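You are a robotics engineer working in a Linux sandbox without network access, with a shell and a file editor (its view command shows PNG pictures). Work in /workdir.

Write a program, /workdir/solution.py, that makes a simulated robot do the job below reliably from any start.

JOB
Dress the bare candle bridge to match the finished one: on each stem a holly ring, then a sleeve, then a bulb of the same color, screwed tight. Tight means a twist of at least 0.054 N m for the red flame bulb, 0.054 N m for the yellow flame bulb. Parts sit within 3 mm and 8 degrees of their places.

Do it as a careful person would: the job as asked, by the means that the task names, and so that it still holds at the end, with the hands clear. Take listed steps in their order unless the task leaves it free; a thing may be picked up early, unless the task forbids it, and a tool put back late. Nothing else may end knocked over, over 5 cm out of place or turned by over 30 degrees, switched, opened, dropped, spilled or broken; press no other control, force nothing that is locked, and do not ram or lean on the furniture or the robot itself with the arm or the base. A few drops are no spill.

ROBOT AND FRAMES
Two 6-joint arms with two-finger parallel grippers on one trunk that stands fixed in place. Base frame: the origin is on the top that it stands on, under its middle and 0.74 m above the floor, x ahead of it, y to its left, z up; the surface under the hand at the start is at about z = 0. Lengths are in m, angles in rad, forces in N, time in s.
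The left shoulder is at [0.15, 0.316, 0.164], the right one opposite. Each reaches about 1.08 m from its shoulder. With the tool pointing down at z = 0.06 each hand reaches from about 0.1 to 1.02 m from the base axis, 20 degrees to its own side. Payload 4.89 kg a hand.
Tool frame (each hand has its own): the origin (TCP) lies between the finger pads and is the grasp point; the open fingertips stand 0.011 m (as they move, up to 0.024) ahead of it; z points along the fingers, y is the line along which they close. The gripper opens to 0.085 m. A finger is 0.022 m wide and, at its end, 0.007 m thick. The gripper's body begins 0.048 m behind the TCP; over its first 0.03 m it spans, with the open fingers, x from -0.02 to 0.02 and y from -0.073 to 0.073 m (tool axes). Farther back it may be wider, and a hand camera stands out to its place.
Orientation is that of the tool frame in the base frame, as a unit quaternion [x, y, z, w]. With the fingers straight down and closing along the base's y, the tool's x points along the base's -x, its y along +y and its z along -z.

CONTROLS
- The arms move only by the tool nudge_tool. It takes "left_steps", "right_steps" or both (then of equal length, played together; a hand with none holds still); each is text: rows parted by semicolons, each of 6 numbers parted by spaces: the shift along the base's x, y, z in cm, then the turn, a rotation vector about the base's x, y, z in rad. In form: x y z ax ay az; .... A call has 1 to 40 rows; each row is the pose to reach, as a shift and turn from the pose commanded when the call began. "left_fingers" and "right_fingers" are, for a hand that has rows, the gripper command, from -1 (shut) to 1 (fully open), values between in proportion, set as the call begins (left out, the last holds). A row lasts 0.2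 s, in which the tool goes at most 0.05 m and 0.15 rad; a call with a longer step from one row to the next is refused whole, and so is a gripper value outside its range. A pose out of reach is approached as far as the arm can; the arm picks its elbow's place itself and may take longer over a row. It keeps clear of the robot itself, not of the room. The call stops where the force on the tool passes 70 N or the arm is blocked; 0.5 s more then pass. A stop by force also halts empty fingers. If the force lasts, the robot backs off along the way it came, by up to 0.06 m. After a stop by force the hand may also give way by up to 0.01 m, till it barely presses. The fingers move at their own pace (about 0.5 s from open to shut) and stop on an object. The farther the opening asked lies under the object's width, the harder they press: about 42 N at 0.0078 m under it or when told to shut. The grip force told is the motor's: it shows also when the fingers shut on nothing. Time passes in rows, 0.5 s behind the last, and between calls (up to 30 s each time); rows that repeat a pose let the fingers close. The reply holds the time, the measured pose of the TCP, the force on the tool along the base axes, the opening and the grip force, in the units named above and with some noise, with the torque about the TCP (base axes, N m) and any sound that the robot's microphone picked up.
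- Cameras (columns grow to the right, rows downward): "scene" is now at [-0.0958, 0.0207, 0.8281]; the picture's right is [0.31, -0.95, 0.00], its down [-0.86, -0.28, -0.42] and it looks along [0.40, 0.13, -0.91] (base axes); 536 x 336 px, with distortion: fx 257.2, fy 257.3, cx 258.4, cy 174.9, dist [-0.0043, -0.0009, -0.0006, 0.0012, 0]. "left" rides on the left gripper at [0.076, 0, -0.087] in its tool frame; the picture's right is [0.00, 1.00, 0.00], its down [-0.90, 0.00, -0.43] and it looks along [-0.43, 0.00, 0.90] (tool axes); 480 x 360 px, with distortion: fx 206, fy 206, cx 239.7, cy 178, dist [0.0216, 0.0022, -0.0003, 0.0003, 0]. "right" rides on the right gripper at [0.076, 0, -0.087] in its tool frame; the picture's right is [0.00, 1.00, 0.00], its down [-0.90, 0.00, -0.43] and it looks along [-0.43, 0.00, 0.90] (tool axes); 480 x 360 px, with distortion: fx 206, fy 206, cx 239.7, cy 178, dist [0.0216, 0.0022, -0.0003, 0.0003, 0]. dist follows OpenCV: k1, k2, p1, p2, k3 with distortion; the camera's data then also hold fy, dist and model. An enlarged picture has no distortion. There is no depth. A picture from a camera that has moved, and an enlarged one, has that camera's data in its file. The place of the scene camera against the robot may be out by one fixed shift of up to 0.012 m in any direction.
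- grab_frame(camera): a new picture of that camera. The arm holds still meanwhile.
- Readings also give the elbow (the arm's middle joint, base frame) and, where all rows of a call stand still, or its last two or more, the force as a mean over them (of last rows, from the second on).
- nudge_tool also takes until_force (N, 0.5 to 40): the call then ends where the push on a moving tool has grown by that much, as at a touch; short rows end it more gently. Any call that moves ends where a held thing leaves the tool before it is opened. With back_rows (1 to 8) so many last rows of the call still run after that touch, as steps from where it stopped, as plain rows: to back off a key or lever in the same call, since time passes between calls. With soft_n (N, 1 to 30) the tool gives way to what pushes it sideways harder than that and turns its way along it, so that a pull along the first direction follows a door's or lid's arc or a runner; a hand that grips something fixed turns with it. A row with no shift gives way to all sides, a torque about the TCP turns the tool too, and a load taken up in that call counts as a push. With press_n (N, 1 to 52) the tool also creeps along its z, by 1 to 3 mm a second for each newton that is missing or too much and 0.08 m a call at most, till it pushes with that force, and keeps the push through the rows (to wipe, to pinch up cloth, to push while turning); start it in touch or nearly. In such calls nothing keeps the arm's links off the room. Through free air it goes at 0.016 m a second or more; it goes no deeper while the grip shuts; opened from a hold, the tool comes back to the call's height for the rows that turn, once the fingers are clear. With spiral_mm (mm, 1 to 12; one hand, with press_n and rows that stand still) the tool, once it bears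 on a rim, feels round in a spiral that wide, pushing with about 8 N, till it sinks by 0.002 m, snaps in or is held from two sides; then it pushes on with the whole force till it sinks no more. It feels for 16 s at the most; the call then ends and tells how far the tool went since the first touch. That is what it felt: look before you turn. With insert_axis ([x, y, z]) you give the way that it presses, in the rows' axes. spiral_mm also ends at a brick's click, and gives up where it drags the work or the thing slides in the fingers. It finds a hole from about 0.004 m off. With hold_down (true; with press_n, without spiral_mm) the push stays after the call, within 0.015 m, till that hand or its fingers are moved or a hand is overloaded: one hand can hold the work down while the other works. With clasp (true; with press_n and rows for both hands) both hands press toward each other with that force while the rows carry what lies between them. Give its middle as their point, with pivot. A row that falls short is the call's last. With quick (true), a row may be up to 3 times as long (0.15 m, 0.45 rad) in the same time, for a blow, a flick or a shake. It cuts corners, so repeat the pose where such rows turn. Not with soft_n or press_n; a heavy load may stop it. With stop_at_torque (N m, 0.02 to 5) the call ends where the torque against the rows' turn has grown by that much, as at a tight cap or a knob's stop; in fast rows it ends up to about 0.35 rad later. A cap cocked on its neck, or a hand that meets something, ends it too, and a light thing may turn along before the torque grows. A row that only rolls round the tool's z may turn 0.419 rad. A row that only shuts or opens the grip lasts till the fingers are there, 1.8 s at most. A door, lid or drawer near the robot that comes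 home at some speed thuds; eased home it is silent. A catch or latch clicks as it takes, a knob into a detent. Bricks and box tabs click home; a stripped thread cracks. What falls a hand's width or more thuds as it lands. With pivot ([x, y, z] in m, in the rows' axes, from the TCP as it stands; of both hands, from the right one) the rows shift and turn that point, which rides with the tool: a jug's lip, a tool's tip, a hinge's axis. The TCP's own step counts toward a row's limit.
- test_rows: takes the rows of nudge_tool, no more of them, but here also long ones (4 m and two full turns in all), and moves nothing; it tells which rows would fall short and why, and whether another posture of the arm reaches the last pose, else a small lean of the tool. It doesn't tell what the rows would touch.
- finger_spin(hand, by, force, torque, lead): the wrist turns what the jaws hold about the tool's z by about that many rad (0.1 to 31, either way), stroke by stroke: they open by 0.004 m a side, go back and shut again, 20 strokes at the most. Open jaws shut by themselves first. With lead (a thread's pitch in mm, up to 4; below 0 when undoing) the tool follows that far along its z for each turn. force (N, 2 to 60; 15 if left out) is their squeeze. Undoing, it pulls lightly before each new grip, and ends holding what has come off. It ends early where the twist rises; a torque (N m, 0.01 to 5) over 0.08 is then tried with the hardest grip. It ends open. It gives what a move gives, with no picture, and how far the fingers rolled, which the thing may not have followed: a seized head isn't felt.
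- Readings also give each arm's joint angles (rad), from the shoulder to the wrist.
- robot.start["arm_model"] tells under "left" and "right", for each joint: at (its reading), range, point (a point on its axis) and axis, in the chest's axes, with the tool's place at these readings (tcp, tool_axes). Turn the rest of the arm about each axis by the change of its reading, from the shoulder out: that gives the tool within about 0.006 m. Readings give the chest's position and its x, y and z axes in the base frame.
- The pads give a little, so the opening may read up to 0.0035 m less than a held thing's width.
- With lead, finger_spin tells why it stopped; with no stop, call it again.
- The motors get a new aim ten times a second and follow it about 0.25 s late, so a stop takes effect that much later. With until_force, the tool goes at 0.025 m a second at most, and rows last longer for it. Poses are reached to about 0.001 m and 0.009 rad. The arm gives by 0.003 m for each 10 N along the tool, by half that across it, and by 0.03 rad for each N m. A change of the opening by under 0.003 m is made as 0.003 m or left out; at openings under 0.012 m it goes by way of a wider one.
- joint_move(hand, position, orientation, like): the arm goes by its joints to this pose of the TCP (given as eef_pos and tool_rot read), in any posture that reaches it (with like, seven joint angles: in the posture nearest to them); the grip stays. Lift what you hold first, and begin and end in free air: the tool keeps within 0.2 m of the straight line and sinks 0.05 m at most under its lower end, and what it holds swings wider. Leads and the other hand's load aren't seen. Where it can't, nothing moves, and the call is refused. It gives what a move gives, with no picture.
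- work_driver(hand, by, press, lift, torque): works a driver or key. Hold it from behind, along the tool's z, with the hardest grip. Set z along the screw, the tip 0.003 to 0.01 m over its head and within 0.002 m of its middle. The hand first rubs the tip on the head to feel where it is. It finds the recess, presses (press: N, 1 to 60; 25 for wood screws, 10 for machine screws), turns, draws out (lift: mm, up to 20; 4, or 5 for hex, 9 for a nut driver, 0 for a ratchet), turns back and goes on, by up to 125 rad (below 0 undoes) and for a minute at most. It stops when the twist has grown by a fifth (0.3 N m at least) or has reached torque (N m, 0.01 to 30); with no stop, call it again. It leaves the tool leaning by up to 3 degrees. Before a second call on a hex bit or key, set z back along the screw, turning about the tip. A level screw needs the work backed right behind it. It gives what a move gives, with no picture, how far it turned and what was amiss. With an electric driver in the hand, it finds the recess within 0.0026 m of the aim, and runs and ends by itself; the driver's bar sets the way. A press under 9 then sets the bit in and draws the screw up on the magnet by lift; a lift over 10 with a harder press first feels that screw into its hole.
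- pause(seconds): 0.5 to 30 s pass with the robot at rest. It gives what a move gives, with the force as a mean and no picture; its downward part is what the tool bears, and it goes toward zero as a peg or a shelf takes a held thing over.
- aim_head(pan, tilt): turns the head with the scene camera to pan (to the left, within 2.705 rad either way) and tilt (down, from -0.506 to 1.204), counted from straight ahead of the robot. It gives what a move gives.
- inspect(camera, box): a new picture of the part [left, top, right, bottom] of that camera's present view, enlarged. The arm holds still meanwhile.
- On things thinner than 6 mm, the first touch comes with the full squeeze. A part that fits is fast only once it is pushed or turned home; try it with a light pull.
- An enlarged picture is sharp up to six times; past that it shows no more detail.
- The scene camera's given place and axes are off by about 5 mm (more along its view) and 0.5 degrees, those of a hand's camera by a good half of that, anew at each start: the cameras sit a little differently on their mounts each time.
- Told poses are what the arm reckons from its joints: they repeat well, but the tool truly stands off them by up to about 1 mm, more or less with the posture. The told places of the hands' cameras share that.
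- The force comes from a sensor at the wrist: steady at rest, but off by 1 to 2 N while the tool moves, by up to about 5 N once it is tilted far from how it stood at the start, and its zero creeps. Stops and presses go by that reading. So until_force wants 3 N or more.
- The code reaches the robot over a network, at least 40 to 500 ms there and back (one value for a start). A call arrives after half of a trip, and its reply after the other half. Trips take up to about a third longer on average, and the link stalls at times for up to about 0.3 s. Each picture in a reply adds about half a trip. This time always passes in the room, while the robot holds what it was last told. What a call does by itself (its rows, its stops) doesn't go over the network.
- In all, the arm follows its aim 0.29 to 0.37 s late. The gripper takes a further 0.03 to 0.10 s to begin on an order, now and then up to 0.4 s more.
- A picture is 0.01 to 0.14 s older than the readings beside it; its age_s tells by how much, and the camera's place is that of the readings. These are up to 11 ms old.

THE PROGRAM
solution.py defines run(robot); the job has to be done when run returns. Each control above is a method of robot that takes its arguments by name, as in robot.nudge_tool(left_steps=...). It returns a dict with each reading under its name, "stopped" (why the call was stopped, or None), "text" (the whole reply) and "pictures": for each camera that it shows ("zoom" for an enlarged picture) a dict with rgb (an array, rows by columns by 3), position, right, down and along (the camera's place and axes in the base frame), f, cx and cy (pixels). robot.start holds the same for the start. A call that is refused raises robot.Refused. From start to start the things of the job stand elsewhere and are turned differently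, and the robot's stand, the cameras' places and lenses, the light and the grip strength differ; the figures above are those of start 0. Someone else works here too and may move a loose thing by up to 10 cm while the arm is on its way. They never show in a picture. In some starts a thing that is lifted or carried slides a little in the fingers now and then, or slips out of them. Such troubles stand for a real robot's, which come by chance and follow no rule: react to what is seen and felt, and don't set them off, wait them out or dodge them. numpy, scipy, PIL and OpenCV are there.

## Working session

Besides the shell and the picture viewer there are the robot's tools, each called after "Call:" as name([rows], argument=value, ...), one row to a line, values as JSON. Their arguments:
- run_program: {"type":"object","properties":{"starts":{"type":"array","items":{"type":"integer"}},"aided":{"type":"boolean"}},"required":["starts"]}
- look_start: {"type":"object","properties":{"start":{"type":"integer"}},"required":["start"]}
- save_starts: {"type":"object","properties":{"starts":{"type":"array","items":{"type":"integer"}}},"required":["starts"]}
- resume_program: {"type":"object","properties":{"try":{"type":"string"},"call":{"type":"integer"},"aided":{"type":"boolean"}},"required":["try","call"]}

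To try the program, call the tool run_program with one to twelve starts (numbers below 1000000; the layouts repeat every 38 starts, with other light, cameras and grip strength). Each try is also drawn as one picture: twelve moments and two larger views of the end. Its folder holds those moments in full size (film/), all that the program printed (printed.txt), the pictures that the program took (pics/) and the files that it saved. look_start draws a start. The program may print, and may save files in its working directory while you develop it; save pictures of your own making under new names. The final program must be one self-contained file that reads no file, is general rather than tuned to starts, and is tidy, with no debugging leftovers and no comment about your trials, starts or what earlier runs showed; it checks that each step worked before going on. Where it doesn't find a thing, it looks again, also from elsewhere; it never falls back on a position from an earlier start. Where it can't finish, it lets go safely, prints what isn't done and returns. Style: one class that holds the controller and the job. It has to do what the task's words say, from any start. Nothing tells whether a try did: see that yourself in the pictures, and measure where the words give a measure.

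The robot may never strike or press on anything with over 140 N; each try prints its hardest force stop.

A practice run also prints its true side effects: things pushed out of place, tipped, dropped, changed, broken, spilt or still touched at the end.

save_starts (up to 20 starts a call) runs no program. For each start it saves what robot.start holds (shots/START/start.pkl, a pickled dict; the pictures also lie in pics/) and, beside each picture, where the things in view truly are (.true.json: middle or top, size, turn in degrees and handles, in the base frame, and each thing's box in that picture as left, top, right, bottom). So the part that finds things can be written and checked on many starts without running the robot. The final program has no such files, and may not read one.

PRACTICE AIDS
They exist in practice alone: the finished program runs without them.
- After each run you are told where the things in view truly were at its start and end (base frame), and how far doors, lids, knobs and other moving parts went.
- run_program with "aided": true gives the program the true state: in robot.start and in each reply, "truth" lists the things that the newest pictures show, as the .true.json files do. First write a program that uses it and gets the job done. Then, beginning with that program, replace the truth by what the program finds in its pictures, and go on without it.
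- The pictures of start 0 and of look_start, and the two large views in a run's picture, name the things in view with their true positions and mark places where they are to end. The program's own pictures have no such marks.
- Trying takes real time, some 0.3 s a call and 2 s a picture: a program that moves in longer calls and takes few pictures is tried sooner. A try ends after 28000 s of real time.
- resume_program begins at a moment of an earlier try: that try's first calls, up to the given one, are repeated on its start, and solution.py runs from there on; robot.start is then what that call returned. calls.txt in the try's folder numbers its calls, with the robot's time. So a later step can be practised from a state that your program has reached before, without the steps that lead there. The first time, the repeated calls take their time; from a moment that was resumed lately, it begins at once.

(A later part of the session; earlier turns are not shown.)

```bash
cd /workdir; cat src/p2_arm.py src/p3_view.py
```

```text
# ---------------------------------------------------------------- the arms

HANDS = ("left", "right")
OTHER = {"left": "right", "right": "left"}
SIDE = {"left": 1.0, "right": -1.0}
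SHOULDER = {"left": np.array([0.06, 0.42, 0.164]), "right": np.array([0.06, -0.42, 0.164])}
UPPER_ARM, FOREARM, WRIST_OFFSET, WRIST_LINK, TOOL_LENGTH = 0.425, 0.392, 0.134, 0.1, 0.242
JOINT_LOW = np.array([-2.9, -1.55, 0.3, -1.05, 0.4, -2.9])
JOINT_HIGH = np.array([2.9, 1.85, 2.82, 4.6, 2.74, 2.9])
JOINT_WEIGHTS = np.array([1.0, 1.0, 1.0, 0.6, 0.6, 0.4])
ROUTE_SPREAD = np.array([0.3, 0.3, 0.4, 0.4, 0.2, 0.3])
PARKED = np.array([-2.8, -0.2, 0.75, 0.55, np.pi / 2, 0.0])
ROW_SHIFT, ROW_TURN, ROW_JOINT = 0.047, 0.143, 0.2
YAWS = np.arange(24) * np.pi / 12
FULL_GAP = 0.085
CAMERA_PLACE = np.array([0.0763, 0.0, -0.0864])
CAMERA_AXES = np.array([[0, 1, 0], [-0.9028, 0, -0.43], [-0.43, 0, 0.9028]])
TRUNK = np.vstack([
    rod_balls([0, 0, 0.1], [-0.14, 0, 0.8], 0.024, 0.02),
    balls([-0.11, 0, 0.85], 0.1),
    balls(0.034 * level(np.arange(12) * np.pi / 6) + 0.03 * UP, 0.02),
    balls([0, 0, 0.06], 0.04),
    rod_balls([-0.11, 0.015, 0.094], [0.065, 0.015, 0.094], 0.014, 0.014),
    rod_balls([-0.11, -0.015, 0.094], [0.065, -0.015, 0.094], 0.014, 0.014),
])


def arm_plane(hand, first_joint):
    """The direction in which an arm points, and the one toward its shoulder's side."""
    angle = -SIDE[hand] * first_joint
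    return level(angle), SIDE[hand] * level(angle - np.pi / 2)


def inverse_kinematics(hand, place, axes):
    """Joint angles (nan where out of reach) for one tool pose or for an array of them."""
    side, z = SIDE[hand], axes[..., 2]
    wrist = place - TOOL_LENGTH * z - SHOULDER[hand]
    with np.errstate(invalid="ignore"):
        q1 = (-side * np.arctan2(wrist[..., 1], wrist[..., 0])
              - np.arcsin(WRIST_OFFSET / np.hypot(wrist[..., 0], wrist[..., 1])))
        ahead, across = arm_plane(hand, q1)
        link = side * unit(np.cross(across, z))
        wrist = wrist - WRIST_LINK * link
        out, up = dot(wrist, ahead), wrist[..., 2]
        q3 = np.arccos((out**2 + up**2 - UPPER_ARM**2 - FOREARM**2) / (2 * UPPER_ARM * FOREARM))
        q2 = np.arctan2(out, up) - np.arctan2(FOREARM * np.sin(q3), UPPER_ARM + FOREARM * np.cos(q3))
        q4 = q2 + q3 + np.pi / 2 - np.arctan2(dot(link, ahead), link[..., 2])
        q4 = (q4 + 1.335) % (2 * np.pi) - 1.335
        q5 = np.arccos(np.clip(dot(across, z), -1, 1))
        q6 = -side * np.arctan2(dot(np.cross(-link, axes[..., 0]), z), dot(-link, axes[..., 0]))
    return np.stack([q1, q2, q3, q4, q5, q6], -1)


def forward_kinematics(hand, q):
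    """The tool's pose, and the links as capsules (start, end, radius) from the base outward."""
    side, base = SIDE[hand], SHOULDER[hand]
    ahead, across = arm_plane(hand, q[..., 0])

    def pitched(angle):
        return np.sin(angle)[..., None] * ahead + np.cos(angle)[..., None] * UP

    elbow = base + UPPER_ARM * pitched(q[..., 1])
    forearm_end = elbow + FOREARM * pitched(q[..., 1] + q[..., 2])
    link = pitched(q[..., 1] + q[..., 2] - q[..., 3] + np.pi / 2)
    wrist = forearm_end + WRIST_OFFSET * across + WRIST_LINK * link
    z = np.cos(q[..., 4:5]) * across + side * np.sin(q[..., 4:5]) * np.cross(link, across)
    x = -np.cos(q[..., 5:6]) * link + side * np.sin(q[..., 5:6]) * np.cross(z, link)
    column = base + 0 * across
    links = [
        (column - 0.14 * UP, column + 0.02 * UP, 0.06),
        (column + 0.038 * across, column + 0.158 * across, 0.06),
        (column + 0.138 * across, elbow + 0.138 * across, 0.05),
        (elbow + 0.027 * across, elbow + 0.147 * across, 0.055),
        (elbow + 0.007 * across, forearm_end + 0.007 * across, 0.04),
        (forearm_end - 0.013 * across, forearm_end + 0.127 * across, 0.042),
        (wrist - 0.12 * link, wrist, 0.042),
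        (wrist - 0.02 * z, wrist + 0.09 * z, 0.042),
    ]
    return Rec(place=wrist + TOOL_LENGTH * z, axes=np.stack([x, np.cross(z, x), z], -1), links=links)


def fingertip(gap):
    """How far the fingertips stand ahead of the TCP at this opening."""
    return 0.024 - 0.0572 * (1 - np.sqrt(1 - ((gap / 2 - 0.005) / 0.0572) ** 2))


def gripper_boxes(gap):
    """The gripper as boxes in the tool frame: their middles and half sizes."""
    tip, half, width = fingertip(gap), gap / 2, 0.064 + 0.009 * gap / FULL_GAP
    spans = [((-0.02, 0.02), (-width, width), (-0.1, -0.046)),
             ((-0.038, 0.038), (-0.042, 0.042), (-0.145, -0.078)),
             ((0.062, 0.1), (-0.015, 0.015), (-0.12, -0.079)),
             ((0.036, 0.07), (-0.006, 0.006), (-0.125, -0.098)),
             ((-0.056, -0.036), (-0.016, 0.016), (-0.13, -0.082))]
    for s in (1, -1):
        spans += [((-0.011, 0.011), (s * half, s * (half + 0.008)), (tip - 0.012, tip)),
                  ((-0.011, 0.011), (s * half, s * (half + 0.014)), (tip - 0.038, tip - 0.012)),
                  ((-0.018, 0.018), (s * half, s * (half + 0.032)), (tip - 0.07, tip - 0.038))]
    spans = np.array(spans)
    return spans.mean(-1), np.abs(np.diff(spans)[..., 0]) / 2


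def arm_balls(hand, q):
    """A whole arm with its open gripper as balls."""
    arm = forward_kinematics(hand, q)
    hand_balls = balls([[0, 0, -0.09], [0, 0.04, -0.03], [0, -0.04, -0.03], [0.06, 0, -0.1]], 0.05)
    hand_balls[:, :3] = arm.place + hand_balls[:, :3] @ arm.axes.T
    return np.vstack([hand_balls] + [rod_balls(*link, spacing=0.04) for link in arm.links])


def links_to_balls(links, cloud):
    """For each pose, the least distance from the capsules to balls (shared or one set per pose)."""
    least = np.inf
    for start, end, radius in links:
        span, offset = (end - start)[:, None], cloud[..., :3] - start[:, None]
        t = np.clip(dot(offset, span) / dot(span, span), 0, 1)[..., None]
        distance = np.linalg.norm(offset - t * span, axis=-1) - cloud[..., 3] - radius
        least = np.minimum(least, distance.min(-1))
    return least


def hand_to_balls(arm, gap, cloud, load=None):
    """For each pose, the least distance (up to 0.06) from the gripper and its load to balls."""
    local = (cloud[..., :3] - arm.place[:, None]) @ arm.axes
    radii = np.broadcast_to(cloud[..., 3], local.shape[:2])
    near = np.linalg.norm(local - [0, 0, -0.04], axis=-1) < radii + 0.18
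    pose, local, radii = np.nonzero(near)[0], local[near][:, None], radii[near]
    middles, halves = gripper_boxes(gap)
    distance = np.linalg.norm(np.maximum(np.abs(local - middles) - halves, 0), axis=-1).min(-1)
    if load is not None:
        to_load = np.linalg.norm(local - load[:, :3], axis=-1) - load[:, 3]
        distance = np.minimum(distance, to_load.min(-1))
    least = np.full(len(arm.place), 0.06)
    np.minimum.at(least, pose, distance - radii)
    return least


def clearance(hand, q, gap, scene, load=None):
    """For each row of joint angles, the room to the robot itself, to things and to the table.

    scene holds the things and the other arm as balls, and the x of the wall; load is a held thing
    as balls in the tool frame. The margins that the robot keeps from itself are taken off.
    """
    room = np.full((len(q), 3), -1.0)
    valid = np.all((q >= JOINT_LOW) & (q <= JOINT_HIGH), axis=-1)
    if not valid.any():
        return room
    arm = forward_kinematics(hand, q[valid])
    t = np.linspace(0, 1, 9)[:, None]
    inner = np.concatenate([
        np.concatenate([a[:, None] + t * (b - a)[:, None], np.full((len(a), 9, 1), r)], -1)
        for a, b, r in arm.links[:3]], 1)
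    middles, halves = gripper_boxes(gap)
    centres = arm.place[:, None] + middles @ arm.axes.transpose(0, 2, 1)
    extents = halves @ np.abs(arm.axes).transpose(0, 2, 1)
    wrist_ends = np.stack([end for link in arm.links[4:] for end in link[:2]], 1)
    outward = dot(arm.links[7][0] - SHOULDER[hand], arm_plane(hand, q[valid, 0])[0])
    to_robot = [
        links_to_balls(arm.links[5:], inner) - 0.034,
        hand_to_balls(arm, gap, inner, load) - 0.028,
        links_to_balls(arm.links[1:], scene.other_arm) - 0.045,
        hand_to_balls(arm, gap, scene.other_arm, load) - 0.04,
        links_to_balls(arm.links[1:], TRUNK) - 0.004,
        hand_to_balls(arm, gap, TRUNK, load) - 0.002,
        scene.wall - (centres + extents)[..., 0].max(-1),
        scene.wall - wrist_ends[..., 0].max(-1) - 0.045,
        outward - 0.08,
    ]
    to_things = [
        links_to_balls(arm.links[1:2] + arm.links[4:], scene.things[::2]) - 0.012,
        hand_to_balls(arm, gap, scene.things, load),
    ]
    lowest = (centres - extents)[..., 2]
    to_table = [lowest.min(-1), lowest[:, :5].min(-1) - 0.005, wrist_ends[..., 2].min(-1) - 0.06]
    if load is not None:
        heights = arm.place[:, None, 2] + arm.axes[:, 2] @ load[:, :3].T
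        to_table.append((heights - load[:, 3]).min(-1))
    room[valid] = np.column_stack([np.min(r, axis=0) for r in (to_robot, to_things, to_table)])
    return room


def joint_path(hand, corners, step=1.0):
    """Joint angles along straight joint moves, spaced by step times the length of a fast row."""
    fine = np.vstack([np.linspace(a, b, 40, endpoint=False) for a, b in zip(corners, corners[1:])]
                     + [corners[-1]])
    arm = forward_kinematics(hand, fine)
    turns = Rotation.from_matrix(arm.axes[1:] @ arm.axes[:-1].transpose(0, 2, 1)).magnitude()
    lengths = np.max([np.linalg.norm(np.diff(arm.place, axis=0), axis=1) / ROW_SHIFT,
                      turns / ROW_TURN, np.abs(np.diff(fine, axis=0)).max(1) / ROW_JOINT], axis=0)
    done = np.concatenate([[0], np.cumsum(lengths + 1e-9)])
    marks = eased(done[-1] / step) * done[-1]
    return np.column_stack([np.interp(marks, done, q) for q in fine.T])


def eased(length):
    """Fractions of a way of this many full steps, with shorter steps at both ends."""
    index = np.arange(int(np.ceil(length + 1.0)))
    steps = np.minimum(1.0, 0.5 * (1 + np.minimum(index, index[::-1])))
    return np.cumsum(steps) / steps.sum()


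def straight_path(start, end, shift=ROW_SHIFT):
    """Places and axes along the straight way between two poses."""
    spin = Rotation.from_matrix(end[1] @ start[1].T).as_rotvec()
    length = max(np.linalg.norm(end[0] - start[0]) / shift, np.linalg.norm(spin) / ROW_TURN)
    t = eased(length)[:, None]
    return start[0] + t * (end[0] - start[0]), turn(t * spin) @ start[1]


def find_route(hand, start, goal, room):
    """Corners of a short joint path on which room stays positive, or None."""

    def is_free(a, b):
        path = joint_path(hand, [a, b], 0.4)
        return room(path[2::5]).min(initial=1) > 0 and room(path).min() > 0

    if is_free(start, goal):
        return [start, goal]
    random = np.random.default_rng(0)
    trees = ([[start]], [[goal]])
    for spread in (0.5, 1.0, 1.5, 2.5):
        share = np.clip(random.uniform(-0.3, 1.3, (200, 1)), 0, 1)
        stops = start + share * (goal - start) + spread * random.normal(size=(200, 6)) * ROUTE_SPREAD
        stops = stops[room(stops) > 0.004]
        detours = sum(np.linalg.norm((stops - q) * JOINT_WEIGHTS, axis=1) for q in (start, goal))
        for stop in stops[np.argsort(detours)[:25]]:
            found = []
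            for tree in trees:
                near = sorted(tree[1:], key=lambda way: np.abs(way[-1] - stop).max())[:2]
                found.append(next((w for w in tree[:1] + near if is_free(w[-1], stop)), None))
                if found[-1]:
                    tree.append(found[-1] + [stop])
            if all(found):
                return found[0] + [stop] + found[1][::-1]
    return None


# ---------------------------------------------------------------- pictures


def make_view(picture, mount=np.zeros(6)):
    """A picture with its camera; mount corrects the camera's told place and axes."""
    told = Rotation.from_matrix([picture["right"], picture["down"], picture["along"]]).as_matrix()
    tool_axes = told.T @ CAMERA_AXES
    return Rec(
        picture=picture, rgb=picture["rgb"], f=picture["f"], centre=np.array([picture["cx"], picture["cy"]]),
        place=picture["position"] + told.T @ mount[:3], axes=turn(mount[3:]) @ told,
        tool_place=picture["position"] - tool_axes @ CAMERA_PLACE, tool_axes=tool_axes)


def project(view, points):
    local = (points - view.place) @ view.axes.T
    return view.centre + view.f * local[..., :2] / np.maximum(local[..., 2:], 1e-3)


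def on_plane(view, pixels, height):
    """Where the rays through these pixels meet a level plane."""
    flat = (np.asarray(pixels) - view.centre) / view.f
    rays = np.concatenate([flat, np.ones_like(flat[..., :1])], -1) @ view.axes
    return view.place + rays * (height - view.place[2]) / np.minimum(rays[..., 2:], -0.05)


def sample(image, pixels, border=cv2.BORDER_REPLICATE):
    flat = pixels.reshape(-1, 2).astype(np.float32)
    maps = np.pad(flat, ((0, -len(flat) % 512), (0, 0))).reshape(-1, 512, 2)
    values = cv2.remap(image, maps, None, cv2.INTER_LINEAR, borderMode=border)
    return values.reshape((-1,) + image.shape[2:])[:len(flat)].reshape(pixels.shape[:-1] + image.shape[2:])


def covered(view, cloud, margin=0.0):
    """Which pixels these balls cover."""
    mask = np.zeros(view.rgb.shape[:2], np.uint8)
    offsets = cloud[:, :3] - view.place
    depths, distances = offsets @ view.axes[2], np.linalg.norm(offsets, axis=1)
    radii = view.f * (cloud[:, 3] + margin) * np.sqrt(distances / np.maximum(depths, 1e-3) ** 3)
    shown = depths > 0.45 * distances
    for (column, row), radius in zip(project(view, cloud[shown, :3]), radii[shown]):
        cv2.circle(mask, (int(column), int(row)), int(radius) + 1, 1, -1)
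    return mask > 0


def covered_by_fingers(view, gap):
    mask = np.zeros(view.rgb.shape[:2], np.uint8)
    corners = np.array(np.meshgrid([-1, 1], [-1, 1], [-1, 1])).reshape(3, -1).T
    for centre, half in list(zip(*gripper_boxes(gap)))[5:]:
        points = view.tool_place + (centre + corners * (half + 0.002)) @ view.tool_axes.T
        cv2.fillConvexPoly(mask, cv2.convexHull(project(view, points).astype(np.int32)), 1)
    return mask > 0


def log_colours(view, blur=0.7):
    """Per pixel: the logarithms of red over green, of blue over green, and of green."""
    logs = np.log(cv2.GaussianBlur(view.rgb.astype(np.float32), (0, 0), blur) + 8)
    return np.dstack([logs[..., 0] - logs[..., 1], logs[..., 2] - logs[..., 1], logs[..., 1]])


def band(values, low, high, soft):
    """1 between low and high, falling to 0 over about soft at either side."""
    return np.clip(np.minimum(values - low, high - values) / soft + 0.5, 0, 1)


def tints(view):
    """How much redder, bluer and lighter each pixel is than the pale green table round it."""
    maps = log_colours(view)
    small = maps[::4, ::4]
    green = (small[..., 0] < 0.04) & (small[..., 1] < -0.03) & (small[..., 1] > -0.6)
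    green &= small[..., 2] > np.percentile(small[..., 2], 80) - 0.9
    table = np.median(small[green] if green.any() else small.reshape(-1, 3), axis=0)
    for tolerance in ([0.06, 0.2, 0.7], [0.03, 0.07, 0.35]):
        weight = np.all(np.abs(small - table) < tolerance, axis=-1).astype(np.float32)
        total = cv2.GaussianBlur(weight, (0, 0), 9)[..., None] + 0.01
        table = (cv2.GaussianBlur(small * weight[..., None], (0, 0), 9) + 0.01 * table) / total
    return (maps - cv2.resize(table, maps.shape[1::-1])).transpose(2, 0, 1)


def add_layers(view, hidden=False):
    """Gives the view one map for each material, and the pixels that can be trusted."""
    red, blue, light = tints(view)
    wood = band(red, 0.13, 0.48, 0.03) * band(blue, -0.48, -0.09, 0.04)
    table = band(red, -0.06, 0.05, 0.03) * band(blue, -0.14, 0.14, 0.05) * band(light, -9, 0.2, 0.08)
    cream = band(red + 0.3 * np.clip(light - 0.12, 0, 0.15), 0.05, 0.22, 0.03) * band(blue, -0.22, 0.25, 0.05)
    lacquer = band(red, 0.45, 9, 0.15) * band(blue, -0.35, 9, 0.15)
    gold = band(red, 0.1, 9, 0.05) * band(blue, -9, -0.45, 0.15)
    holly = band(red, -9, -0.07, 0.06) * band(light, -9, -0.2, 0.1)
    view.layers = {
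        "ground": np.maximum(table, wood), "table": table * band(light, -0.6, 9, 0.1),
        "cream": cream * (1 - wood),
        "holly": holly, "wood": wood, "lacquer": lacquer, "gold": gold, "light": light,
        "glass": np.minimum(lacquer + gold, 1), "bridge": np.minimum(lacquer + 0.6 * holly, 1),
    }
    view.shown = np.ones_like(red) * ~np.asarray(hidden)
    return view
```

```bash
cd /workdir; cat src/p4_find.py
```

```text
# ---------------------------------------------------------------- finding things in wide pictures

TABLE_LOW, TABLE_HIGH = np.array([-0.12, -0.6]), np.array([0.72, 0.6])


def circle(radius, height, count=12):
    return radius * level(np.arange(count) * 2 * np.pi / count) + height * UP


def rectangle(half_length, half_width, height):
    along = np.linspace(-1, 1, max(4, int(half_length / 0.012))) * (half_length - 0.003)
    points = [(x, s * half_width) for s in (1, -1) for x in along]
    points += [(s * half_length, y * half_width) for s in (1, -1) for y in (-0.5, 0, 0.5)]
    return np.column_stack([points, np.full(len(points), height)])


def placed(points, poses):
    """Points of a model at each of the poses (x, y, yaw)."""
    along, across = (level(poses[:, 2:3] + angle) for angle in (0, np.pi / 2))
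    feet = (poses * [1, 1, 0])[:, None]
    return feet + points[:, :1] * along + points[:, 1:2] * across + points[:, 2:] * UP


def evidence(views, layer, points, enough=0.75):
    """The mean of a layer over each row of points; it fades where few of them are in sight."""
    total = 0
    for view in views:
        image = np.dstack([view.layers[layer] * view.shown, view.shown]).astype(np.float32)
        total = total + sample(image, project(view, points), cv2.BORDER_CONSTANT)
    value, seen = np.moveaxis(total / np.maximum(total[..., 1:], 1), -1, 0).mean(-1)
    return value / np.maximum(seen, enough)


def contrast(views, layer, inside, outside):
    """A score for poses: the layer fills the inside, and the table lies round it."""
    def score(poses):
        near, far = placed(inside, poses), placed(outside, poses)
        ground = np.minimum(1, evidence(views, "ground", far) / 0.35)
        return (evidence(views, layer, near) - evidence(views, layer, far)) * ground
    return score


def seeds(views, layer, points, spacing, yaws=(0.0,)):
    """Poses on a grid over the table at which these points show much of the layer."""
    x, y = np.mgrid[TABLE_LOW[0]:TABLE_HIGH[0]:spacing, TABLE_LOW[1]:TABLE_HIGH[1]:spacing]
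    grid = np.column_stack([x.ravel(), y.ravel(), np.zeros(x.size)])
    grid = grid[evidence(views, layer, placed(points, grid)) > 0.45]
    return (grid[:, None] + np.outer(yaws, UP)).reshape(-1, 3)


def best_poses(score, poses, steps, least, apart):
    """The local bests of a score, refined from these poses, as (score, pose)."""
    found = []
    values = score(poses) if len(poses) else np.zeros(0)
    neighbours = np.array(np.meshgrid(*[[0, -1, 1]] * 3)).reshape(3, -1).T * steps
    while values.max(initial=0) > 0.7 * least:
        pose = poses[values.argmax()]
        values[np.linalg.norm((poses - pose)[:, :2], axis=1) < apart] = 0
        for scale in (1, 0.5, 0.5, 0.25, 0.25):
            trials = score(pose + scale * neighbours)
            pose = pose + scale * neighbours[trials.argmax()]
        if trials.max() > least:
            found.append((float(trials.max()), pose))
    return found


def distinct(things):
    """Of things that would overlap, only the one with the best score."""
    kept = []
    for thing in sorted(things, key=lambda t: -t.score):
        if all(distance_between(thing_balls(thing), thing_balls(k)) > -0.007 for k in kept):
            kept.append(thing)
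    return kept


def is_gone(view, thing):
    """Whether bare table shows where the thing should be."""
    share = 0.5 if thing.kind in KINDS else 0.25
    return evidence([view], "table", thing_balls(thing)[None, :, :3], 0.4)[0] > share


def find_fixtures(views, kind):
    """All things that look like a bridge, or like a board, the likeliest first."""
    layer, size, height = ("bridge", BRIDGE_SIZE, 0.014) if kind == "bridge" else ("wood", BOARD_SIZE, 0.008)
    inside, outside = (
        np.vstack([rectangle(size[0] / 2 + d, size[1] / 2 + d, height) for d in offsets])
        for offsets in ((-0.002, -0.007), (0.005, 0.012)))
    poses = seeds(views, layer, circle(0.44 * size[1], height, 8), 0.012, YAWS[:12])
    found = best_poses(contrast(views, layer, inside, outside), poses, [0.006, 0.006, 0.1], 0.5, 0.05)
    return distinct([fixture(kind, pose, score=value) for value, pose in found])


def holly_on(views, bridge):
    rings = [hoop(seated(bridge, index, "ring"), 0.01, 0.02, 12) for index in range(3)]
    return evidence(views, "holly", np.vstack(rings)[None])[0]


def bulb_colour(views, points):
    """The colour of the glass at these points, or None where there is none."""
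    red, yellow = (evidence(views, layer, points[None])[0] for layer in ("lacquer", "gold"))
    return None if red + yellow < 0.4 else "red" if red > yellow else "yellow"


def find_rings(view):
    inside = np.vstack([circle(radius, 0.01) for radius in (0.012, 0.021)])
    outside = np.vstack([circle(0.031, 0.006, 16), circle(0.002, 0.008, 4)])
    score = contrast([view], "holly", inside, outside)
    poses = seeds([view], "holly", inside[::3], 0.007)
    return [part("ring", [*pose[:2], 0], score=value)
            for value, pose in best_poses(score, poses, [0.004, 0.004, 0], 0.45, 0.03)]


def find_bulbs(view):
    along = np.linspace(0.003, 0.051, 9)
    radius = np.interp(along, *np.transpose(THREAD[:2] + GLASS))
    inside, outside = (
        np.array([(x - BULB_LENGTH / 2, s * r, BULB_RADIUS) for s in (1, -1) for x, r in zip(along, radii)])
        for radii in (radius - 0.0025, radius + 0.004))
    outside = np.vstack([outside, [(s * 0.034, y, BULB_RADIUS) for s in (1, -1) for y in (-0.003, 0, 0.003)]])
    poses = seeds([view], "glass", circle(0.004, BULB_RADIUS, 4), 0.005, YAWS)
    found = []
    for value, pose in best_poses(contrast([view], "glass", inside, outside), poses, [0.003, 0.003, 0.13], 0.6, 0.02):
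        colour = bulb_colour([view], placed(inside[np.abs(inside[:, 0]) < 0.012], pose[None])[0])
        foot = [*pose[:2], BULB_RADIUS] - BULB_LENGTH / 2 * level(pose[2])
        found.append(part("bulb", foot, level(pose[2]), colour=colour, score=value))
    return found


def find_standing_sleeves(view):
    """Cream columns with a dark hole on top."""
    found = []
    for length in (SHORT, TALL):
        heights = np.linspace(0.006, length - 0.004, 6)
        rim, hole = circle(0.0102, length), circle(0.0045, length, 6)
        inside = np.vstack([[(0, y, z) for y in (-0.007, 0.007) for z in heights], rim])
        outside = np.array([(0, y, z) for y in (-0.018, 0.018) for z in heights] + [
            (s * 0.018, y, z) for s, z in ((1, length), (-1, 0)) for y in (-0.005, 0, 0.005)])
        column = contrast([view], "cream", inside, outside)

        def score(poses):
            away = poses[:, :2] - view.place[:2]
            poses = np.column_stack([poses[:, :2], np.arctan2(away[:, 1], away[:, 0])])
            depth = evidence([view], "light", placed(rim, poses)) - evidence([view], "light", placed(hole, poses))
            return np.minimum(column(poses), 0.4 + depth) * np.clip(depth / 0.2, 0, 1) + 0.1 * np.tanh(depth)

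        poses = seeds([view], "cream", inside[::3], 0.004)
        found += [part("sleeve", [*pose[:2], 0], length=length, score=value)
                  for value, pose in best_poses(score, poses, [0.002, 0.002, 0], 0.6, 0.02)]
    return distinct(found)


def find_lying_sleeves(view):
    found = []
    poses = seeds([view], "cream", circle(0.008, SLEEVE_RADIUS, 6), 0.006, YAWS[:12])
    for length in (SHORT, TALL):
        inside, outside = (rectangle(length / 2 + d, SLEEVE_RADIUS + d, SLEEVE_RADIUS) for d in (-0.004, 0.006))
        score = contrast([view], "cream", inside, outside)
        for value, pose in best_poses(score, poses, [0.003, 0.003, 0.13], 0.65, 0.025):
            foot = [*pose[:2], SLEEVE_RADIUS] - length / 2 * level(pose[2])
            found.append(part("sleeve", foot, level(pose[2]), length=length, score=value))
    return distinct(found)


def is_in_sight(view, thing):
    """Whether the whole of a part is seen, and steeply from above."""
    centres = thing_balls(thing)[:, :3]
    shown = sample(view.shown, project(view, centres), cv2.BORDER_CONSTANT)
    return shown.mean() > 0.85 and unit(view.place - middle(thing))[2] > 0.8
```

```bash
cd /workdir; cat src/p4b_measure.py src/p4c_grasp.py
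```

```text
# ---------------------------------------------------------------- measuring things in close pictures

# How the logarithms of red, green and blue change outward across a clear edge of each sort.
ANY_CHANGE = np.zeros(3)
LIGHTER = np.array([2.0, 2.0, 0.5])
LESS_WARM = np.array([-2.5, 1.0, 1.5])
LESS_RED = np.array([-1.5, 1.5, 0.0])
LESS_CREAM = np.array([-15.0, 13.5, 0.0])


def convex_edge(view, corners, change):
    """Points along the outline of these corners, with its outward normals in the picture."""
    pixels = project(view, corners)
    order = cv2.convexHull(pixels.astype(np.float32), returnPoints=False)[:, 0]
    order = np.append(order, order[0])
    sides = np.diff(pixels[order], axis=0)
    marks = np.concatenate([[0], np.cumsum(np.linalg.norm(sides, axis=1))])
    along = np.arange(0, marks[-1], 4.0)
    points = np.column_stack([np.interp(along, marks, c) for c in corners[order].T])
    normals = unit(sides[np.searchsorted(marks, along, "right") - 1] @ [[0, -1], [1, 0]])
    return Rec(points=points, pixels=project(view, points), normals=normals, change=change)


def outside_by(edge, pixels):
    return dot(pixels[:, None] - edge.pixels, edge.normals).max(1)


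def edges_of(view, thing):
    """The edges that a part shows in a view, as rows of points, normals and colour changes."""

    def round_edge(profile, change):
        return convex_edge(view, np.vstack([hoop(thing, *row) for row in profile]), change)

    if thing.kind == "bulb":
        edges = [round_edge(profile, LESS_WARM) for profile in (THREAD, NECK, GLASS)]
        for edge in edges:
            edge.shown = np.all([outside_by(other, edge.pixels) > -0.5 for other in edges], axis=0)
    elif thing.kind == "ring":
        berries = hoop(thing, BERRY_HEIGHT, BERRY_CIRCLE, 6)
        facing = BERRY_RADIUS * level(YAWS) @ view.axes
        edges = [convex_edge(view, berry + facing, LESS_RED) for berry in berries]
    elif thing.kind == "socket":
        edges = [round_edge([(0, SOCKET_BORE)], LIGHTER), round_edge([(0, SOCKET_RIM)], ANY_CHANGE)]
    elif unit(view.place - middle(thing)) @ thing.axis > 0.8:
        edges = [round_edge([(thing.length, SLEEVE_BORE)], LIGHTER),
                 round_edge([(thing.length, SLEEVE_RADIUS)], ANY_CHANGE),
                 round_edge([(0, SLEEVE_BORE + 0.0001)], ANY_CHANGE)]
        edges[2].shown = outside_by(edges[0], edges[2].pixels) < -3
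    else:
        edges = [round_edge([(0, SLEEVE_RADIUS), (thing.length, SLEEVE_RADIUS)], LESS_CREAM)]
    rows = [np.hstack([e.points, e.normals, np.tile(e.change, (len(e.points), 1))])[getattr(e, "shown", ...)]
            for e in edges]
    return np.split(np.vstack(rows), [3, 5], axis=1)


def edge_strength(logs, pixels, normals, changes, width):
    """How clearly (up to 1) the expected edges lie at these pixels."""
    step = sample(logs, pixels + width * normals) - sample(logs, pixels - width * normals)
    return np.tanh(np.where(changes.any(-1), dot(step, changes), 2 * np.linalg.norm(step, axis=-1)))


def shifts(*vectors):
    return [np.concatenate([v, np.zeros(3)]) for v in vectors]


def turns(*vectors):
    return [np.concatenate([np.zeros(3), v]) for v in vectors]


def displaced(points, centre, twists):
    """The points after each of the twists (a shift, and a turn about the centre)."""
    return (points - centre) @ turn(twists[:, 3:]).transpose(0, 2, 1) + centre + twists[:, None, :3]


def fit_edges(view, thing, wide, fine=()):
    """Moves a part till its edges match the picture; its score is the share that then does.

    wide and fine are the ways in which it may be off, each as large as is likely; along the wide
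    ones it is searched for.
    """
    moves, centre = np.array([*wide, *fine]), middle(thing)
    colours = view.rgb.astype(np.float32)
    logs = np.log(colours + 15)
    millimetre = 0.001 * view.f / ((thing.foot - view.place) @ view.axes[2])

    def posed(amounts):
        twist = amounts @ moves
        return moved(turned(thing, turn(twist[3:])), twist[:3])

    count = round(5000 ** (1 / len(wide))) // 2 * 2 + 1
    grid = np.array(np.meshgrid(*[np.linspace(-2.5, 2.5, count)] * len(wide))).reshape(len(wide), -1).T
    grid = np.pad(grid, ((0, 0), (0, len(fine))))
    points, normals, changes = (rows[::len(rows) // 90 + 1] for rows in edges_of(view, thing))
    blur = max(1.0, 2000 * millimetre * np.linalg.norm(moves[:len(wide), :3], axis=1).min(
        where=moves[:len(wide), :3].any(1), initial=1) / count)
    pixels = project(view, displaced(points, centre, grid @ moves))
    scores = edge_strength(cv2.GaussianBlur(logs, (0, 0), blur), pixels, normals, changes, blur).mean(-1)
    amounts = grid[np.argmax(scores - 0.002 * dot(grid, grid))]

    colours, logs = (cv2.GaussianBlur(image, (0, 0), 0.8) for image in (colours, logs))
    tolerance = max(0.6, 0.12 * millimetre)
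    for reach in np.maximum(3 * tolerance, np.array([2.5, 1.5, 0.8, 0.5]) * blur):
        now = posed(amounts)
        points, normals, changes = edges_of(view, now)
        pixels, across = project(view, points), np.linspace(-reach, reach, 25)[:, None]
        line = pixels + across[..., None] * normals
        rise = np.linalg.norm(sample(colours, line + normals) - sample(colours, line - normals), axis=-1)
        strength = edge_strength(logs, line, normals, changes, 2.0)
        rise *= np.clip(strength / 0.2, 0, 1)
        peak = np.maximum(rise - 0.7 * rise.max(0), 0) * (np.abs(across - across[rise.argmax(0), 0]) < 2.1)
        offsets = (peak * across).sum(0) / (peak.sum(0) + 1e-9)
        found = (rise.max(0) > 4) & (np.abs(offsets) < 0.9 * reach)
        slopes = 100 * dot(project(view, displaced(points, middle(now), moves / 100)) - pixels, normals)
        step = np.zeros(len(moves))
        for spread in np.geomspace(reach, tolerance, 6):
            weights = found / (spread**2 + (step @ slopes - offsets) ** 2) * 40 / len(found)
            step = np.linalg.solve((slopes * weights) @ slopes.T + np.eye(len(moves)),
                                   slopes @ (weights * offsets) - amounts)
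        amounts = amounts + step
    return changed(posed(amounts), score=np.mean(found & (np.abs(step @ slopes - offsets) < 1.5 * tolerance)))


def at_height(view, thing, point, height):
    """The part, slid along the line of sight till this point of it has the given height."""
    return moved(thing, on_plane(view, project(view, point), height) - point)


def grounded(view, thing):
    """The part set on the table, if it was measured to be nearly there."""
    height = {"sleeve": SLEEVE_RADIUS, "bulb": BULB_RADIUS}.get(thing.kind, 0) * is_lying(thing)
    point = middle(thing) if is_lying(thing) else thing.foot + thing.length * thing.axis
    height += 0 if is_lying(thing) else thing.length
    return at_height(view, thing, point, height) if point[2] < height + 0.005 else thing


def measure_socket(view, top, doubt=0.003):
    depth = shifts(1.5 * doubt * unit(top - view.place))
    rough = fit_edges(view, part("socket", top), shifts(*doubt * np.eye(3)[:2]), depth)
    socket = fit_edges(view, part("socket", at_height(view, rough, rough.foot, top[2]).foot),
                       shifts(*0.0006 * np.eye(3)[:2]) + depth)
    return at_height(view, socket, socket.foot, top[2])


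def drips(view, sleeve, start):
    """How strongly a lying sleeve is streaked along its length, from this height on."""
    across = unit(np.cross(sleeve.axis, view.place - sleeve.foot))
    angles = np.linspace(-0.95, 0.95, 48)[:, None, None]
    surface = SLEEVE_RADIUS * (np.sin(angles) * across + np.cos(angles) * np.cross(across, sleeve.axis))
    points = sleeve.foot + surface + np.linspace(start, start + 0.008, 12)[:, None] * sleeve.axis
    shades = sample(log_colours(view)[..., 2], project(view, points)).mean(1)
    return np.std(shades[4:] + shades[:-4] - 2 * shades[2:-2])


def measure_loose(view, thing, doubt=0.004, sure=False):
    """The pose of a part on the table; unless sure, also which way round or how long it is."""
    sideways, ray = shifts(*doubt * np.eye(3)[:2]), unit(middle(thing) - view.place)
    if thing.kind == "ring":
        return fit_edges(view, thing, sideways + turns(0.21 * UP), shifts(0.003 * ray) + turns(*0.02 * np.eye(3)[:2]))
    if is_lying(thing):
        wide = sideways + turns(30 * doubt * UP)
        fine = shifts(0.003 * ray) + turns(0.02 * unit(np.cross(UP, thing.axis)))
        guesses = [thing]
        if not sure and thing.kind == "bulb":
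            guesses.append(flipped(thing))
        elif not sure:
            other = SHORT + TALL - thing.length
            guesses.append(changed(thing, length=other, foot=middle(thing) - other / 2 * thing.axis))
        best = max((fit_edges(view, guess, wide, fine) for guess in guesses), key=lambda t: t.score)
        if not sure and thing.kind == "sleeve" and drips(view, best, 0.002) > drips(view, flipped(best), 0.002):
            return flipped(best)
        return best
    top = thing.foot + thing.length * thing.axis
    ray = unit(top - view.place)
    tilts = turns(*0.004 * np.eye(3)[:2])
    if sure:
        return fit_edges(view, thing, sideways, shifts(0.001 * ray) + tilts)
    best = fit_edges(view, thing, sideways + shifts(0.013 * ray), tilts)
    top = best.foot + best.length * best.axis
    length = SHORT if top[2] < (SHORT + TALL) / 2 + 0.005 else TALL
    return changed(best, length=length, foot=top - length * best.axis)


def measure_held(view, thing):
    """The pose of a part that may have slid between the fingers."""
    x, y, z = view.tool_axes.T
    wide = shifts(0.003 * x, 0.003 * z) + turns(0.06 * y)
    return fit_edges(view, thing, wide, shifts(0.001 * y) + turns(0.02 * x, 0.02 * z))


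def measure_fitted(view, thing):
    """The pose of a part on a stem."""
    sideways = shifts(*0.002 * np.eye(3)[:2])
    third = turns(0.21 * UP) if thing.kind == "ring" else shifts(0.004 * UP)
    return fit_edges(view, thing, sideways + third, shifts(0.003 * UP) + turns(*0.03 * np.eye(3)[:2]))


def find_parts(view):
    """The loose parts in a view; their scores favour a view from straight above."""
    guesses = find_rings(view) + find_bulbs(view) + find_standing_sleeves(view) + find_lying_sleeves(view)
    found = []
    for guess in filter(lambda thing: is_in_sight(view, thing), guesses):
        thing = grounded(view, measure_loose(view, guess))
        if thing.score > 0.4:
            steepness = unit(view.place - middle(thing))[2]
            found.append(changed(thing, score=(guess.score + thing.score) / 2 * steepness))
    return distinct(found)


# ---------------------------------------------------------------- ways to hold the parts

OPEN_GAP = {"ring": 0.058, "sleeve": 0.033, "bulb": 0.032}
SHUT_GAP = {"ring": 0.043, "sleeve": 0.018, "bulb": 0.017}
HELD_GAP = {"ring": 0.049, "sleeve": 0.023, "bulb": 0.0215}
PAD_HALF_WIDTH, PAD_CLEARANCE = 0.011, 0.0012
# What a grasp allows: to put the part on a stem, to stand it up, or only to put it elsewhere.
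TO_STEM, TO_STAND, TO_MOVE = 2, 1, 0


def grasps_of(thing):
    """Tool poses that hold a part, what each allows, and a penalty for the less handy ones.

    Rings and standing sleeves are held with the camera over their bore. A lying part can be
    raised if the camera is at its top end and the fingers lean toward its foot.
    """
    tip = fingertip(HELD_GAP[thing.kind])
    if is_lying(thing):
        leans = np.tile([0.4, 0.55, 0.25, 0.1, -0.15, -0.45], 2)
        behind = np.repeat([True, False], 6)
        axes = np.array([tool_down(heading(thing.axis) + np.pi * b, lean) for b, lean in zip(behind, leans)])
        raising = behind & (leans > 0)
        along = BULB_WAIST if thing.kind == "bulb" else np.where(raising, thing.length - 0.02, thing.length / 2)
        depth = (BULB_RADIUS - PAD_CLEARANCE - PAD_HALF_WIDTH * np.abs(np.sin(leans))) / np.cos(leans)
        places = thing.foot + np.outer(along, thing.axis) + (depth - tip)[:, None] * axes[..., 2]
        uses = np.where(raising, TO_STEM if thing.kind == "bulb" else TO_STAND, TO_MOVE)
        return Rec(places=places, axes=axes, uses=uses, penalty=2 * np.abs(leans - 0.35))
    options = {"ring": (-0.5, -0.65, -0.1), "sleeve": (-0.7, -0.1)}[thing.kind]
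    leans = np.repeat(options, len(YAWS))
    axes = np.array([tool_down(yaw, lean) for lean in options for yaw in YAWS])
    if thing.kind == "ring":
        corner = axes @ [-PAD_HALF_WIDTH, 0, tip]
        offsets = PAD_CLEARANCE * UP - corner - 0.004 * unit(axes[..., 0] * [1, 1, 0])
    else:
        offsets = (thing.length - 0.006) * UP - (axes @ CAMERA_PLACE) * [1, 1, 0] * (leans < -0.5)[:, None]
    tilt = turn_between(UP, thing.axis)
    return Rec(places=thing.foot + offsets @ tilt.T, axes=tilt @ axes,
               uses=np.where(leans < -0.4, TO_STEM, TO_MOVE), penalty=3 * np.abs(leans - options[0]))


def as_held(thing, place, axes):
    """A part in the frame of a tool at this pose."""
    return moved(thing, -axes.T @ place, axes.T)


def poses_for(held, point, up=None):
    """Tool poses, turned about the vertical, that bring the middle of a held part to a point.

    up is the direction in the tool's frame that is to point up: the part's axis if left out.
    """
    axes = turn(YAWS[:, None] * UP) @ turn_between(held.axis if up is None else up, UP)
    return point - axes @ middle(held), axes
```

```bash
cd /workdir; cat src/p5_motion.py src/p6_look.py
```

```text
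# ---------------------------------------------------------------- the controller and the job

WIDE_BOX = (75, 0, 405, 248)
SURVEY_SPOTS = ((0.1, 0.16), (0.3, 0.13), (0.52, 0.13), (0.52, 0.38), (0.3, 0.38))
SURVEY_YAWS = (-0.2, 0, 0.2, np.pi - 0.2, np.pi, np.pi + 0.2)
MOUNT_DOUBT = np.array([0.003, 0.003, 0.006, 0.005, 0.005, 0.005])
APPROACH = (0.0, 0.025, 0.05, 0.1)
# From where a stem's top is seen past the held part: how far over it, and how far back.
LOOK_PAST = {"ring": (0.025, 0.045), "sleeve": (0.02, 0.04), "bulb": (0.04, 0.0)}
TWIST_WANTED = 0.1


class Failed(Exception):
    """A step did not work out."""


class BridgeDresser:
    """Finds the things, and fits rings, sleeves and bulbs to the bare bridge."""

    def __init__(self, robot):
        self.robot = robot
        self.reading = dict(robot.start)
        self.hand = "left"
        self.held = None
        self.mount = {hand: np.zeros(6) for hand in HANDS}
        self.offset = {hand: np.zeros(3) for hand in HANDS}
        self.bare = self.finished = None
        self.boards, self.parts, self.colours = [], [], []
        self.wall = max(0.6, *(self.pose(hand)[0][0] + 0.03 for hand in HANDS))
        self.surveys = 0
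        self.outdated = True

    # ------------------------------------------------------------ moving

    def call(self, control, **arguments):
        try:
            reply = getattr(self.robot, control)(**arguments)
        except self.robot.Refused as reason:
            raise Failed(f"{control} was refused: {reason}") from reason
        self.reading.update(reply)
        return reply

    def pose(self, hand=None):
        """The tool's place and axes, in agreement with its camera's last picture."""
        hand = hand or self.hand
        axes = Rotation.from_quat(self.reading[f"{hand}_tool_rot"]).as_matrix()
        return self.reading[f"{hand}_eef_pos"] + self.offset[hand], axes

    def joints(self, hand=None):
        return np.delete(self.reading[f"{hand or self.hand}_joint angles"], 2)

    def gap(self):
        return self.reading[f"{self.hand}_finger_gap"]

    def fixtures(self):
        return [thing for thing in (self.bare, self.finished, *self.boards) if thing]

    def scene(self, hand, without=None, other_joints=PARKED):
        things = [thing for thing in self.fixtures() + self.parts if thing is not without]
        cloud = np.vstack([thing_balls(thing) for thing in things] + [balls([0, 0, 0.0], 0.01)])
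        return Rec(things=cloud, other_arm=arm_balls(OTHER[hand], other_joints), wall=self.wall)

    def follow(self, places, axes, opening=None, **options):
        """Plays poses as rows; returns why the call was stopped, if it was."""
        if opening is not None:
            options[f"{self.hand}_fingers"] = float(np.clip(2 * opening / FULL_GAP - 1, -1, 1))
        for rows in np.array_split(np.arange(len(places)), (len(places) + 39) // 40):
            place, now = self.pose()
            steps = np.hstack([100 * (places[rows] - place),
                               Rotation.from_matrix(axes[rows] @ now.T).as_rotvec()])
            options[f"{self.hand}_steps"] = "; ".join(" ".join(f"{v:.4f}" for v in row) for row in steps)
            reply = self.call("nudge_tool", **options)
            if reply["stopped"]:
                return reply["stopped"]
            if "out of reach" in reply["text"]:
                raise Failed("a pose was out of reach")
        return None

    def feel(self, place, axes=None, shift=ROW_SHIFT, **options):
        """Moves the tool along a straight line; returns why it was stopped, if it was."""
        start = self.pose()
        places, frames = straight_path(start, (place, start[1] if axes is None else axes), shift)
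        index = np.append(np.arange(len(places)), -1)
        return self.follow(places[index], frames[index], **options)

    def slide(self, place, axes=None, **options):
        stopped = self.feel(place, axes, **options)
        if stopped:
            raise Failed(f"the {self.hand} hand was stopped: {stopped}")

    def rise(self, height, **options):
        self.slide(self.pose()[0] + height * UP, **options)

    def set_fingers(self, opening):
        place, axes = self.pose()
        self.follow(np.array([place] * 4), np.array([axes] * 4), opening)

    def travel(self, goal, opening=None):
        """Takes the arm over and round all known things to these joint angles."""
        hand, start = self.hand, np.clip(self.joints(), JOINT_LOW, JOINT_HIGH)
        scene = self.scene(hand, other_joints=self.joints(OTHER[hand]))
        load, gap = self.held and thing_balls(self.held), max(self.gap(), opening or 0)
        ends = clearance(hand, np.array([start, goal]), gap, scene, load)
        wanted = np.minimum([0, 0.015, 0.21], ends.min(0) - [0.002, 0.002, 0.01])
        route = ends[1].min() > -0.005 and find_route(
            hand, start, goal, lambda q: (clearance(hand, q, gap, scene, load) - wanted).min(-1))
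        if not route:
            raise Failed(f"no free way was found for the {hand} arm")
        path = joint_path(hand, route)
        arm = forward_kinematics(hand, np.vstack([path, path[-1]]))
        stopped = self.follow(arm.place, arm.axes, opening)
        if stopped:
            self.outdated = True
            raise Failed(f"the {hand} arm was stopped on its way: {stopped}")

    def park(self):
        if np.abs(self.joints() - PARKED).max() > 0.1:
            self.travel(PARKED)

    def use(self, hand):
        """Parks the other arm and goes on with this one."""
        self.hand = OTHER[hand]
        self.park()
        self.hand = hand

    def ranked(self, hand, places, axes, gap, lifts=(0.0,), penalty=0.0, without=None, load=None):
        """Indices of the tool poses that have room at all these lifts, the best first."""
        scene = self.scene(hand, without)
        q = inverse_kinematics(hand, places, axes)
        cost = 0.1 * np.nan_to_num(np.abs(q - self.joints(hand)) @ JOINT_WEIGHTS) + penalty
        room = np.full(len(places), 0.012)
        for lift in lifts:
            left = np.nonzero(room > 0.0005)[0]
            q = inverse_kinematics(hand, places[left] + lift * UP, axes[left])
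            robot, things, table = clearance(hand, q, gap, scene, load).T
            room[left] = np.min([room[left], robot + 0.002, things, np.sign(table + 0.002)], axis=0)
        return [i for i in np.argsort(cost - 150 * room) if room[i] > 0.0005]

    def go_to_any(self, places, axes, order, opening=None):
        """Travels to the first of these poses to which there is a way; returns its index."""
        for i in order[:5]:
            before = self.reading["time_s"]
            try:
                self.travel(inverse_kinematics(self.hand, places[i], axes[i]), opening)
                return i
            except Failed:
                if self.reading["time_s"] > before:
                    raise
        raise Failed(f"the {self.hand} arm does not get there")

    # ------------------------------------------------------------ looking

    def picture(self, box):
        reply = self.call("inspect", camera=self.hand, box=[int(round(edge)) for edge in box])
        view = make_view(reply["pictures"]["zoom"], self.mount[self.hand])
        self.offset[self.hand] = view.tool_place - self.reading[f"{self.hand}_eef_pos"]
        return view

    def zoom(self, point, reach):
        """An enlarged picture that shows at least reach (m) round the point."""
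        place, axes = self.pose()
        wide = self.robot.start["pictures"][self.hand]
        camera = Rec(place=place + axes @ CAMERA_PLACE, axes=CAMERA_AXES @ axes.T,
                     f=wide["f"], centre=np.array([wide["cx"], wide["cy"]]))
        size = np.array(wide["rgb"].shape[1::-1])
        share = 2 * reach * camera.f / ((point - camera.place) @ camera.axes[2]) / size[1]
        half = np.clip(share, 1 / 6, 1) * size / 2
        centre = np.clip(project(camera, point), half, size - half)
        return self.picture([*(centre - half), *(centre + half)])

    def close_up(self, thing, margin=0.012):
        if thing.kind == "sleeve" and not is_lying(thing):
            return self.zoom(thing.foot + thing.length * thing.axis, SLEEVE_RADIUS + margin)
        return self.zoom(middle(thing), max(thing.length / 2, RING_RADIUS) + margin)

    def wide_view(self):
        """A picture of the table under the hand, with the robot and its load blanked."""
        view = self.picture(WIDE_BOX)
        clouds = [TRUNK] + [arm_balls(hand, self.joints(hand))[4 * (hand == self.hand):] for hand in HANDS]
        if self.held:
            clouds.append(thing_balls(moved(self.held, *self.pose())))
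        return add_layers(view, covered(view, np.vstack(clouds), 0.004) | covered_by_fingers(view, self.gap()))

    def look_from_above(self, point, distance, yaws=YAWS):
        """Brings the camera over a point, which then lies in the picture's free part."""
        options = np.array([(yaw, lean, extra) for extra in (0, 0.06)
                            for lean in (0, -0.25, 0.25, -0.5, 0.5) for yaw in yaws])
        axes = np.array([tool_down(yaw, lean - 0.14) for yaw, lean, _ in options])
        sight = (distance + options[:, 2:]) * [-np.sin(0.14), 0, np.cos(0.14)]
        places = point - dot(axes, (CAMERA_PLACE + sight)[:, None])
        order = self.ranked(self.hand, places, axes, self.gap(), penalty=np.abs(options) @ [0, 4, 12],
                            load=self.held and thing_balls(self.held))
        self.go_to_any(places, axes, order)

    def survey(self):
        """Looks over the whole table, each time from other places, and notes all things anew."""
        shift = np.random.default_rng(self.surveys).uniform(-0.04, 0.04, 2) * (self.surveys > 0)
        self.surveys += 1
        views = []
        for hand in (self.hand, OTHER[self.hand]):
            self.use(hand)
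            for x, y in SURVEY_SPOTS + shift:
                try:
                    self.look_from_above(np.array([x, SIDE[hand] * y, 0]), 0.38, SURVEY_YAWS)
                    views.append(self.wide_view())
                except Failed as failure:
                    print(f"One view is left out: {failure}")
        if not views:
            raise Failed("the table could not be looked at")
        self.note_fixtures(views)
        self.parts = []
        for view in views:
            self.note_parts(view)
        self.outdated = False

    def note_fixtures(self, views):
        self.boards = find_fixtures(views, "board")
        bridges = find_fixtures(views, "bridge")[:2]
        if len(bridges) < 2:
            raise Failed("the two bridges were not both seen")
        if self.bare:
            finished, bare = sorted(bridges, key=lambda b: np.linalg.norm(b.foot - self.finished.foot))
        else:
            bare, finished = sorted(bridges, key=lambda b: holly_on(views, b))
            waists = [hoop(seated(finished, i, "bulb"), BULB_WAIST, 0.005, 8) for i in range(3)]
            self.colours = [bulb_colour(views, points) for points in waists]
            if None in self.colours:
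                raise Failed("the bulbs of the finished bridge were not seen")
        before = self.bare or changed(bare, yaw=finished.yaw)
        bare.yaw += np.pi * round((before.yaw - bare.yaw) / np.pi)
        self.bare, self.finished = changed(bare, fitted=before.fitted), changed(finished, fitted=[KINDS] * 3)
        self.wall = self.finished.foot[0] + 0.13

    def note_parts(self, view):
        """Adds the loose parts in a view, and forgets those that it shows to be gone."""
        bridges = np.vstack([outline_balls(self.bare), outline_balls(self.finished)])
        view.shown = view.shown * ~covered(view, bridges, 0.003)
        found = [thing for thing in find_parts(view) if middle(thing)[0] < self.wall - 0.03]
        self.parts = distinct(found + [thing for thing in self.parts if not is_gone(view, thing)])

    def look_round(self, point):
        """Looks at the table round a point and brings the things there up to date."""
        self.look_from_above(point * [1, 1, 0], 0.28)
        view = self.wide_view()
        if any(is_gone(view, thing) for thing in self.fixtures()):
            self.outdated = True
            raise Failed("a bridge or a board is no longer where it was")
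        for thing in self.parts:
            thing.score *= 0.7
        self.note_parts(view)
        return view

    def calibrate(self):
        """Finds how the hand's camera really sits, and the bridge's place, from views of its stems."""
        sightings = []
        for quarter, distance in enumerate((0.2, 0.15, 0.23, 0.16)):
            yaws = self.bare.yaw + np.pi / 2 * (quarter + 0.5) + np.linspace(-0.5, 0.5, 5)
            try:
                self.look_from_above(stem_top(self.bare, 1), distance, yaws)
            except Failed as failure:
                print(f"One view is left out: {failure}")
                continue
            for index in range(3):
                view = self.zoom(stem_top(self.bare, index), 0.024)
                socket = measure_socket(view, stem_top(self.bare, index), 0.005)
                if socket.score > 0.5:
                    sightings.append((view.picture, index, project(view, socket.foot)))

        def misfits(values):
            bridge, errors = fixture("bridge", values[6:]), [values[:6] / MOUNT_DOUBT]
            for picture, index, pixel in sightings:
                seen = on_plane(make_view(picture, values[:6]), pixel, STEM_TOPS[index])
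                errors.append((seen - stem_top(bridge, index))[:2] / 0.0003)
            return np.concatenate(errors)

        start = [*self.mount[self.hand], *self.bare.foot[:2], self.bare.yaw]
        fit = least_squares(misfits, least_squares(misfits, start, loss="soft_l1").x, loss="cauchy")
        if np.sum(np.linalg.norm(fit.fun[6:].reshape(-1, 2), axis=1) < 3) < max(6, 0.7 * len(sightings)):
            self.outdated = True
            raise Failed("the views of the bare bridge's stems do not agree")
        self.mount[self.hand] = fit.x[:6]
        self.bare = fixture("bridge", fit.x[6:], fitted=self.bare.fitted)
```

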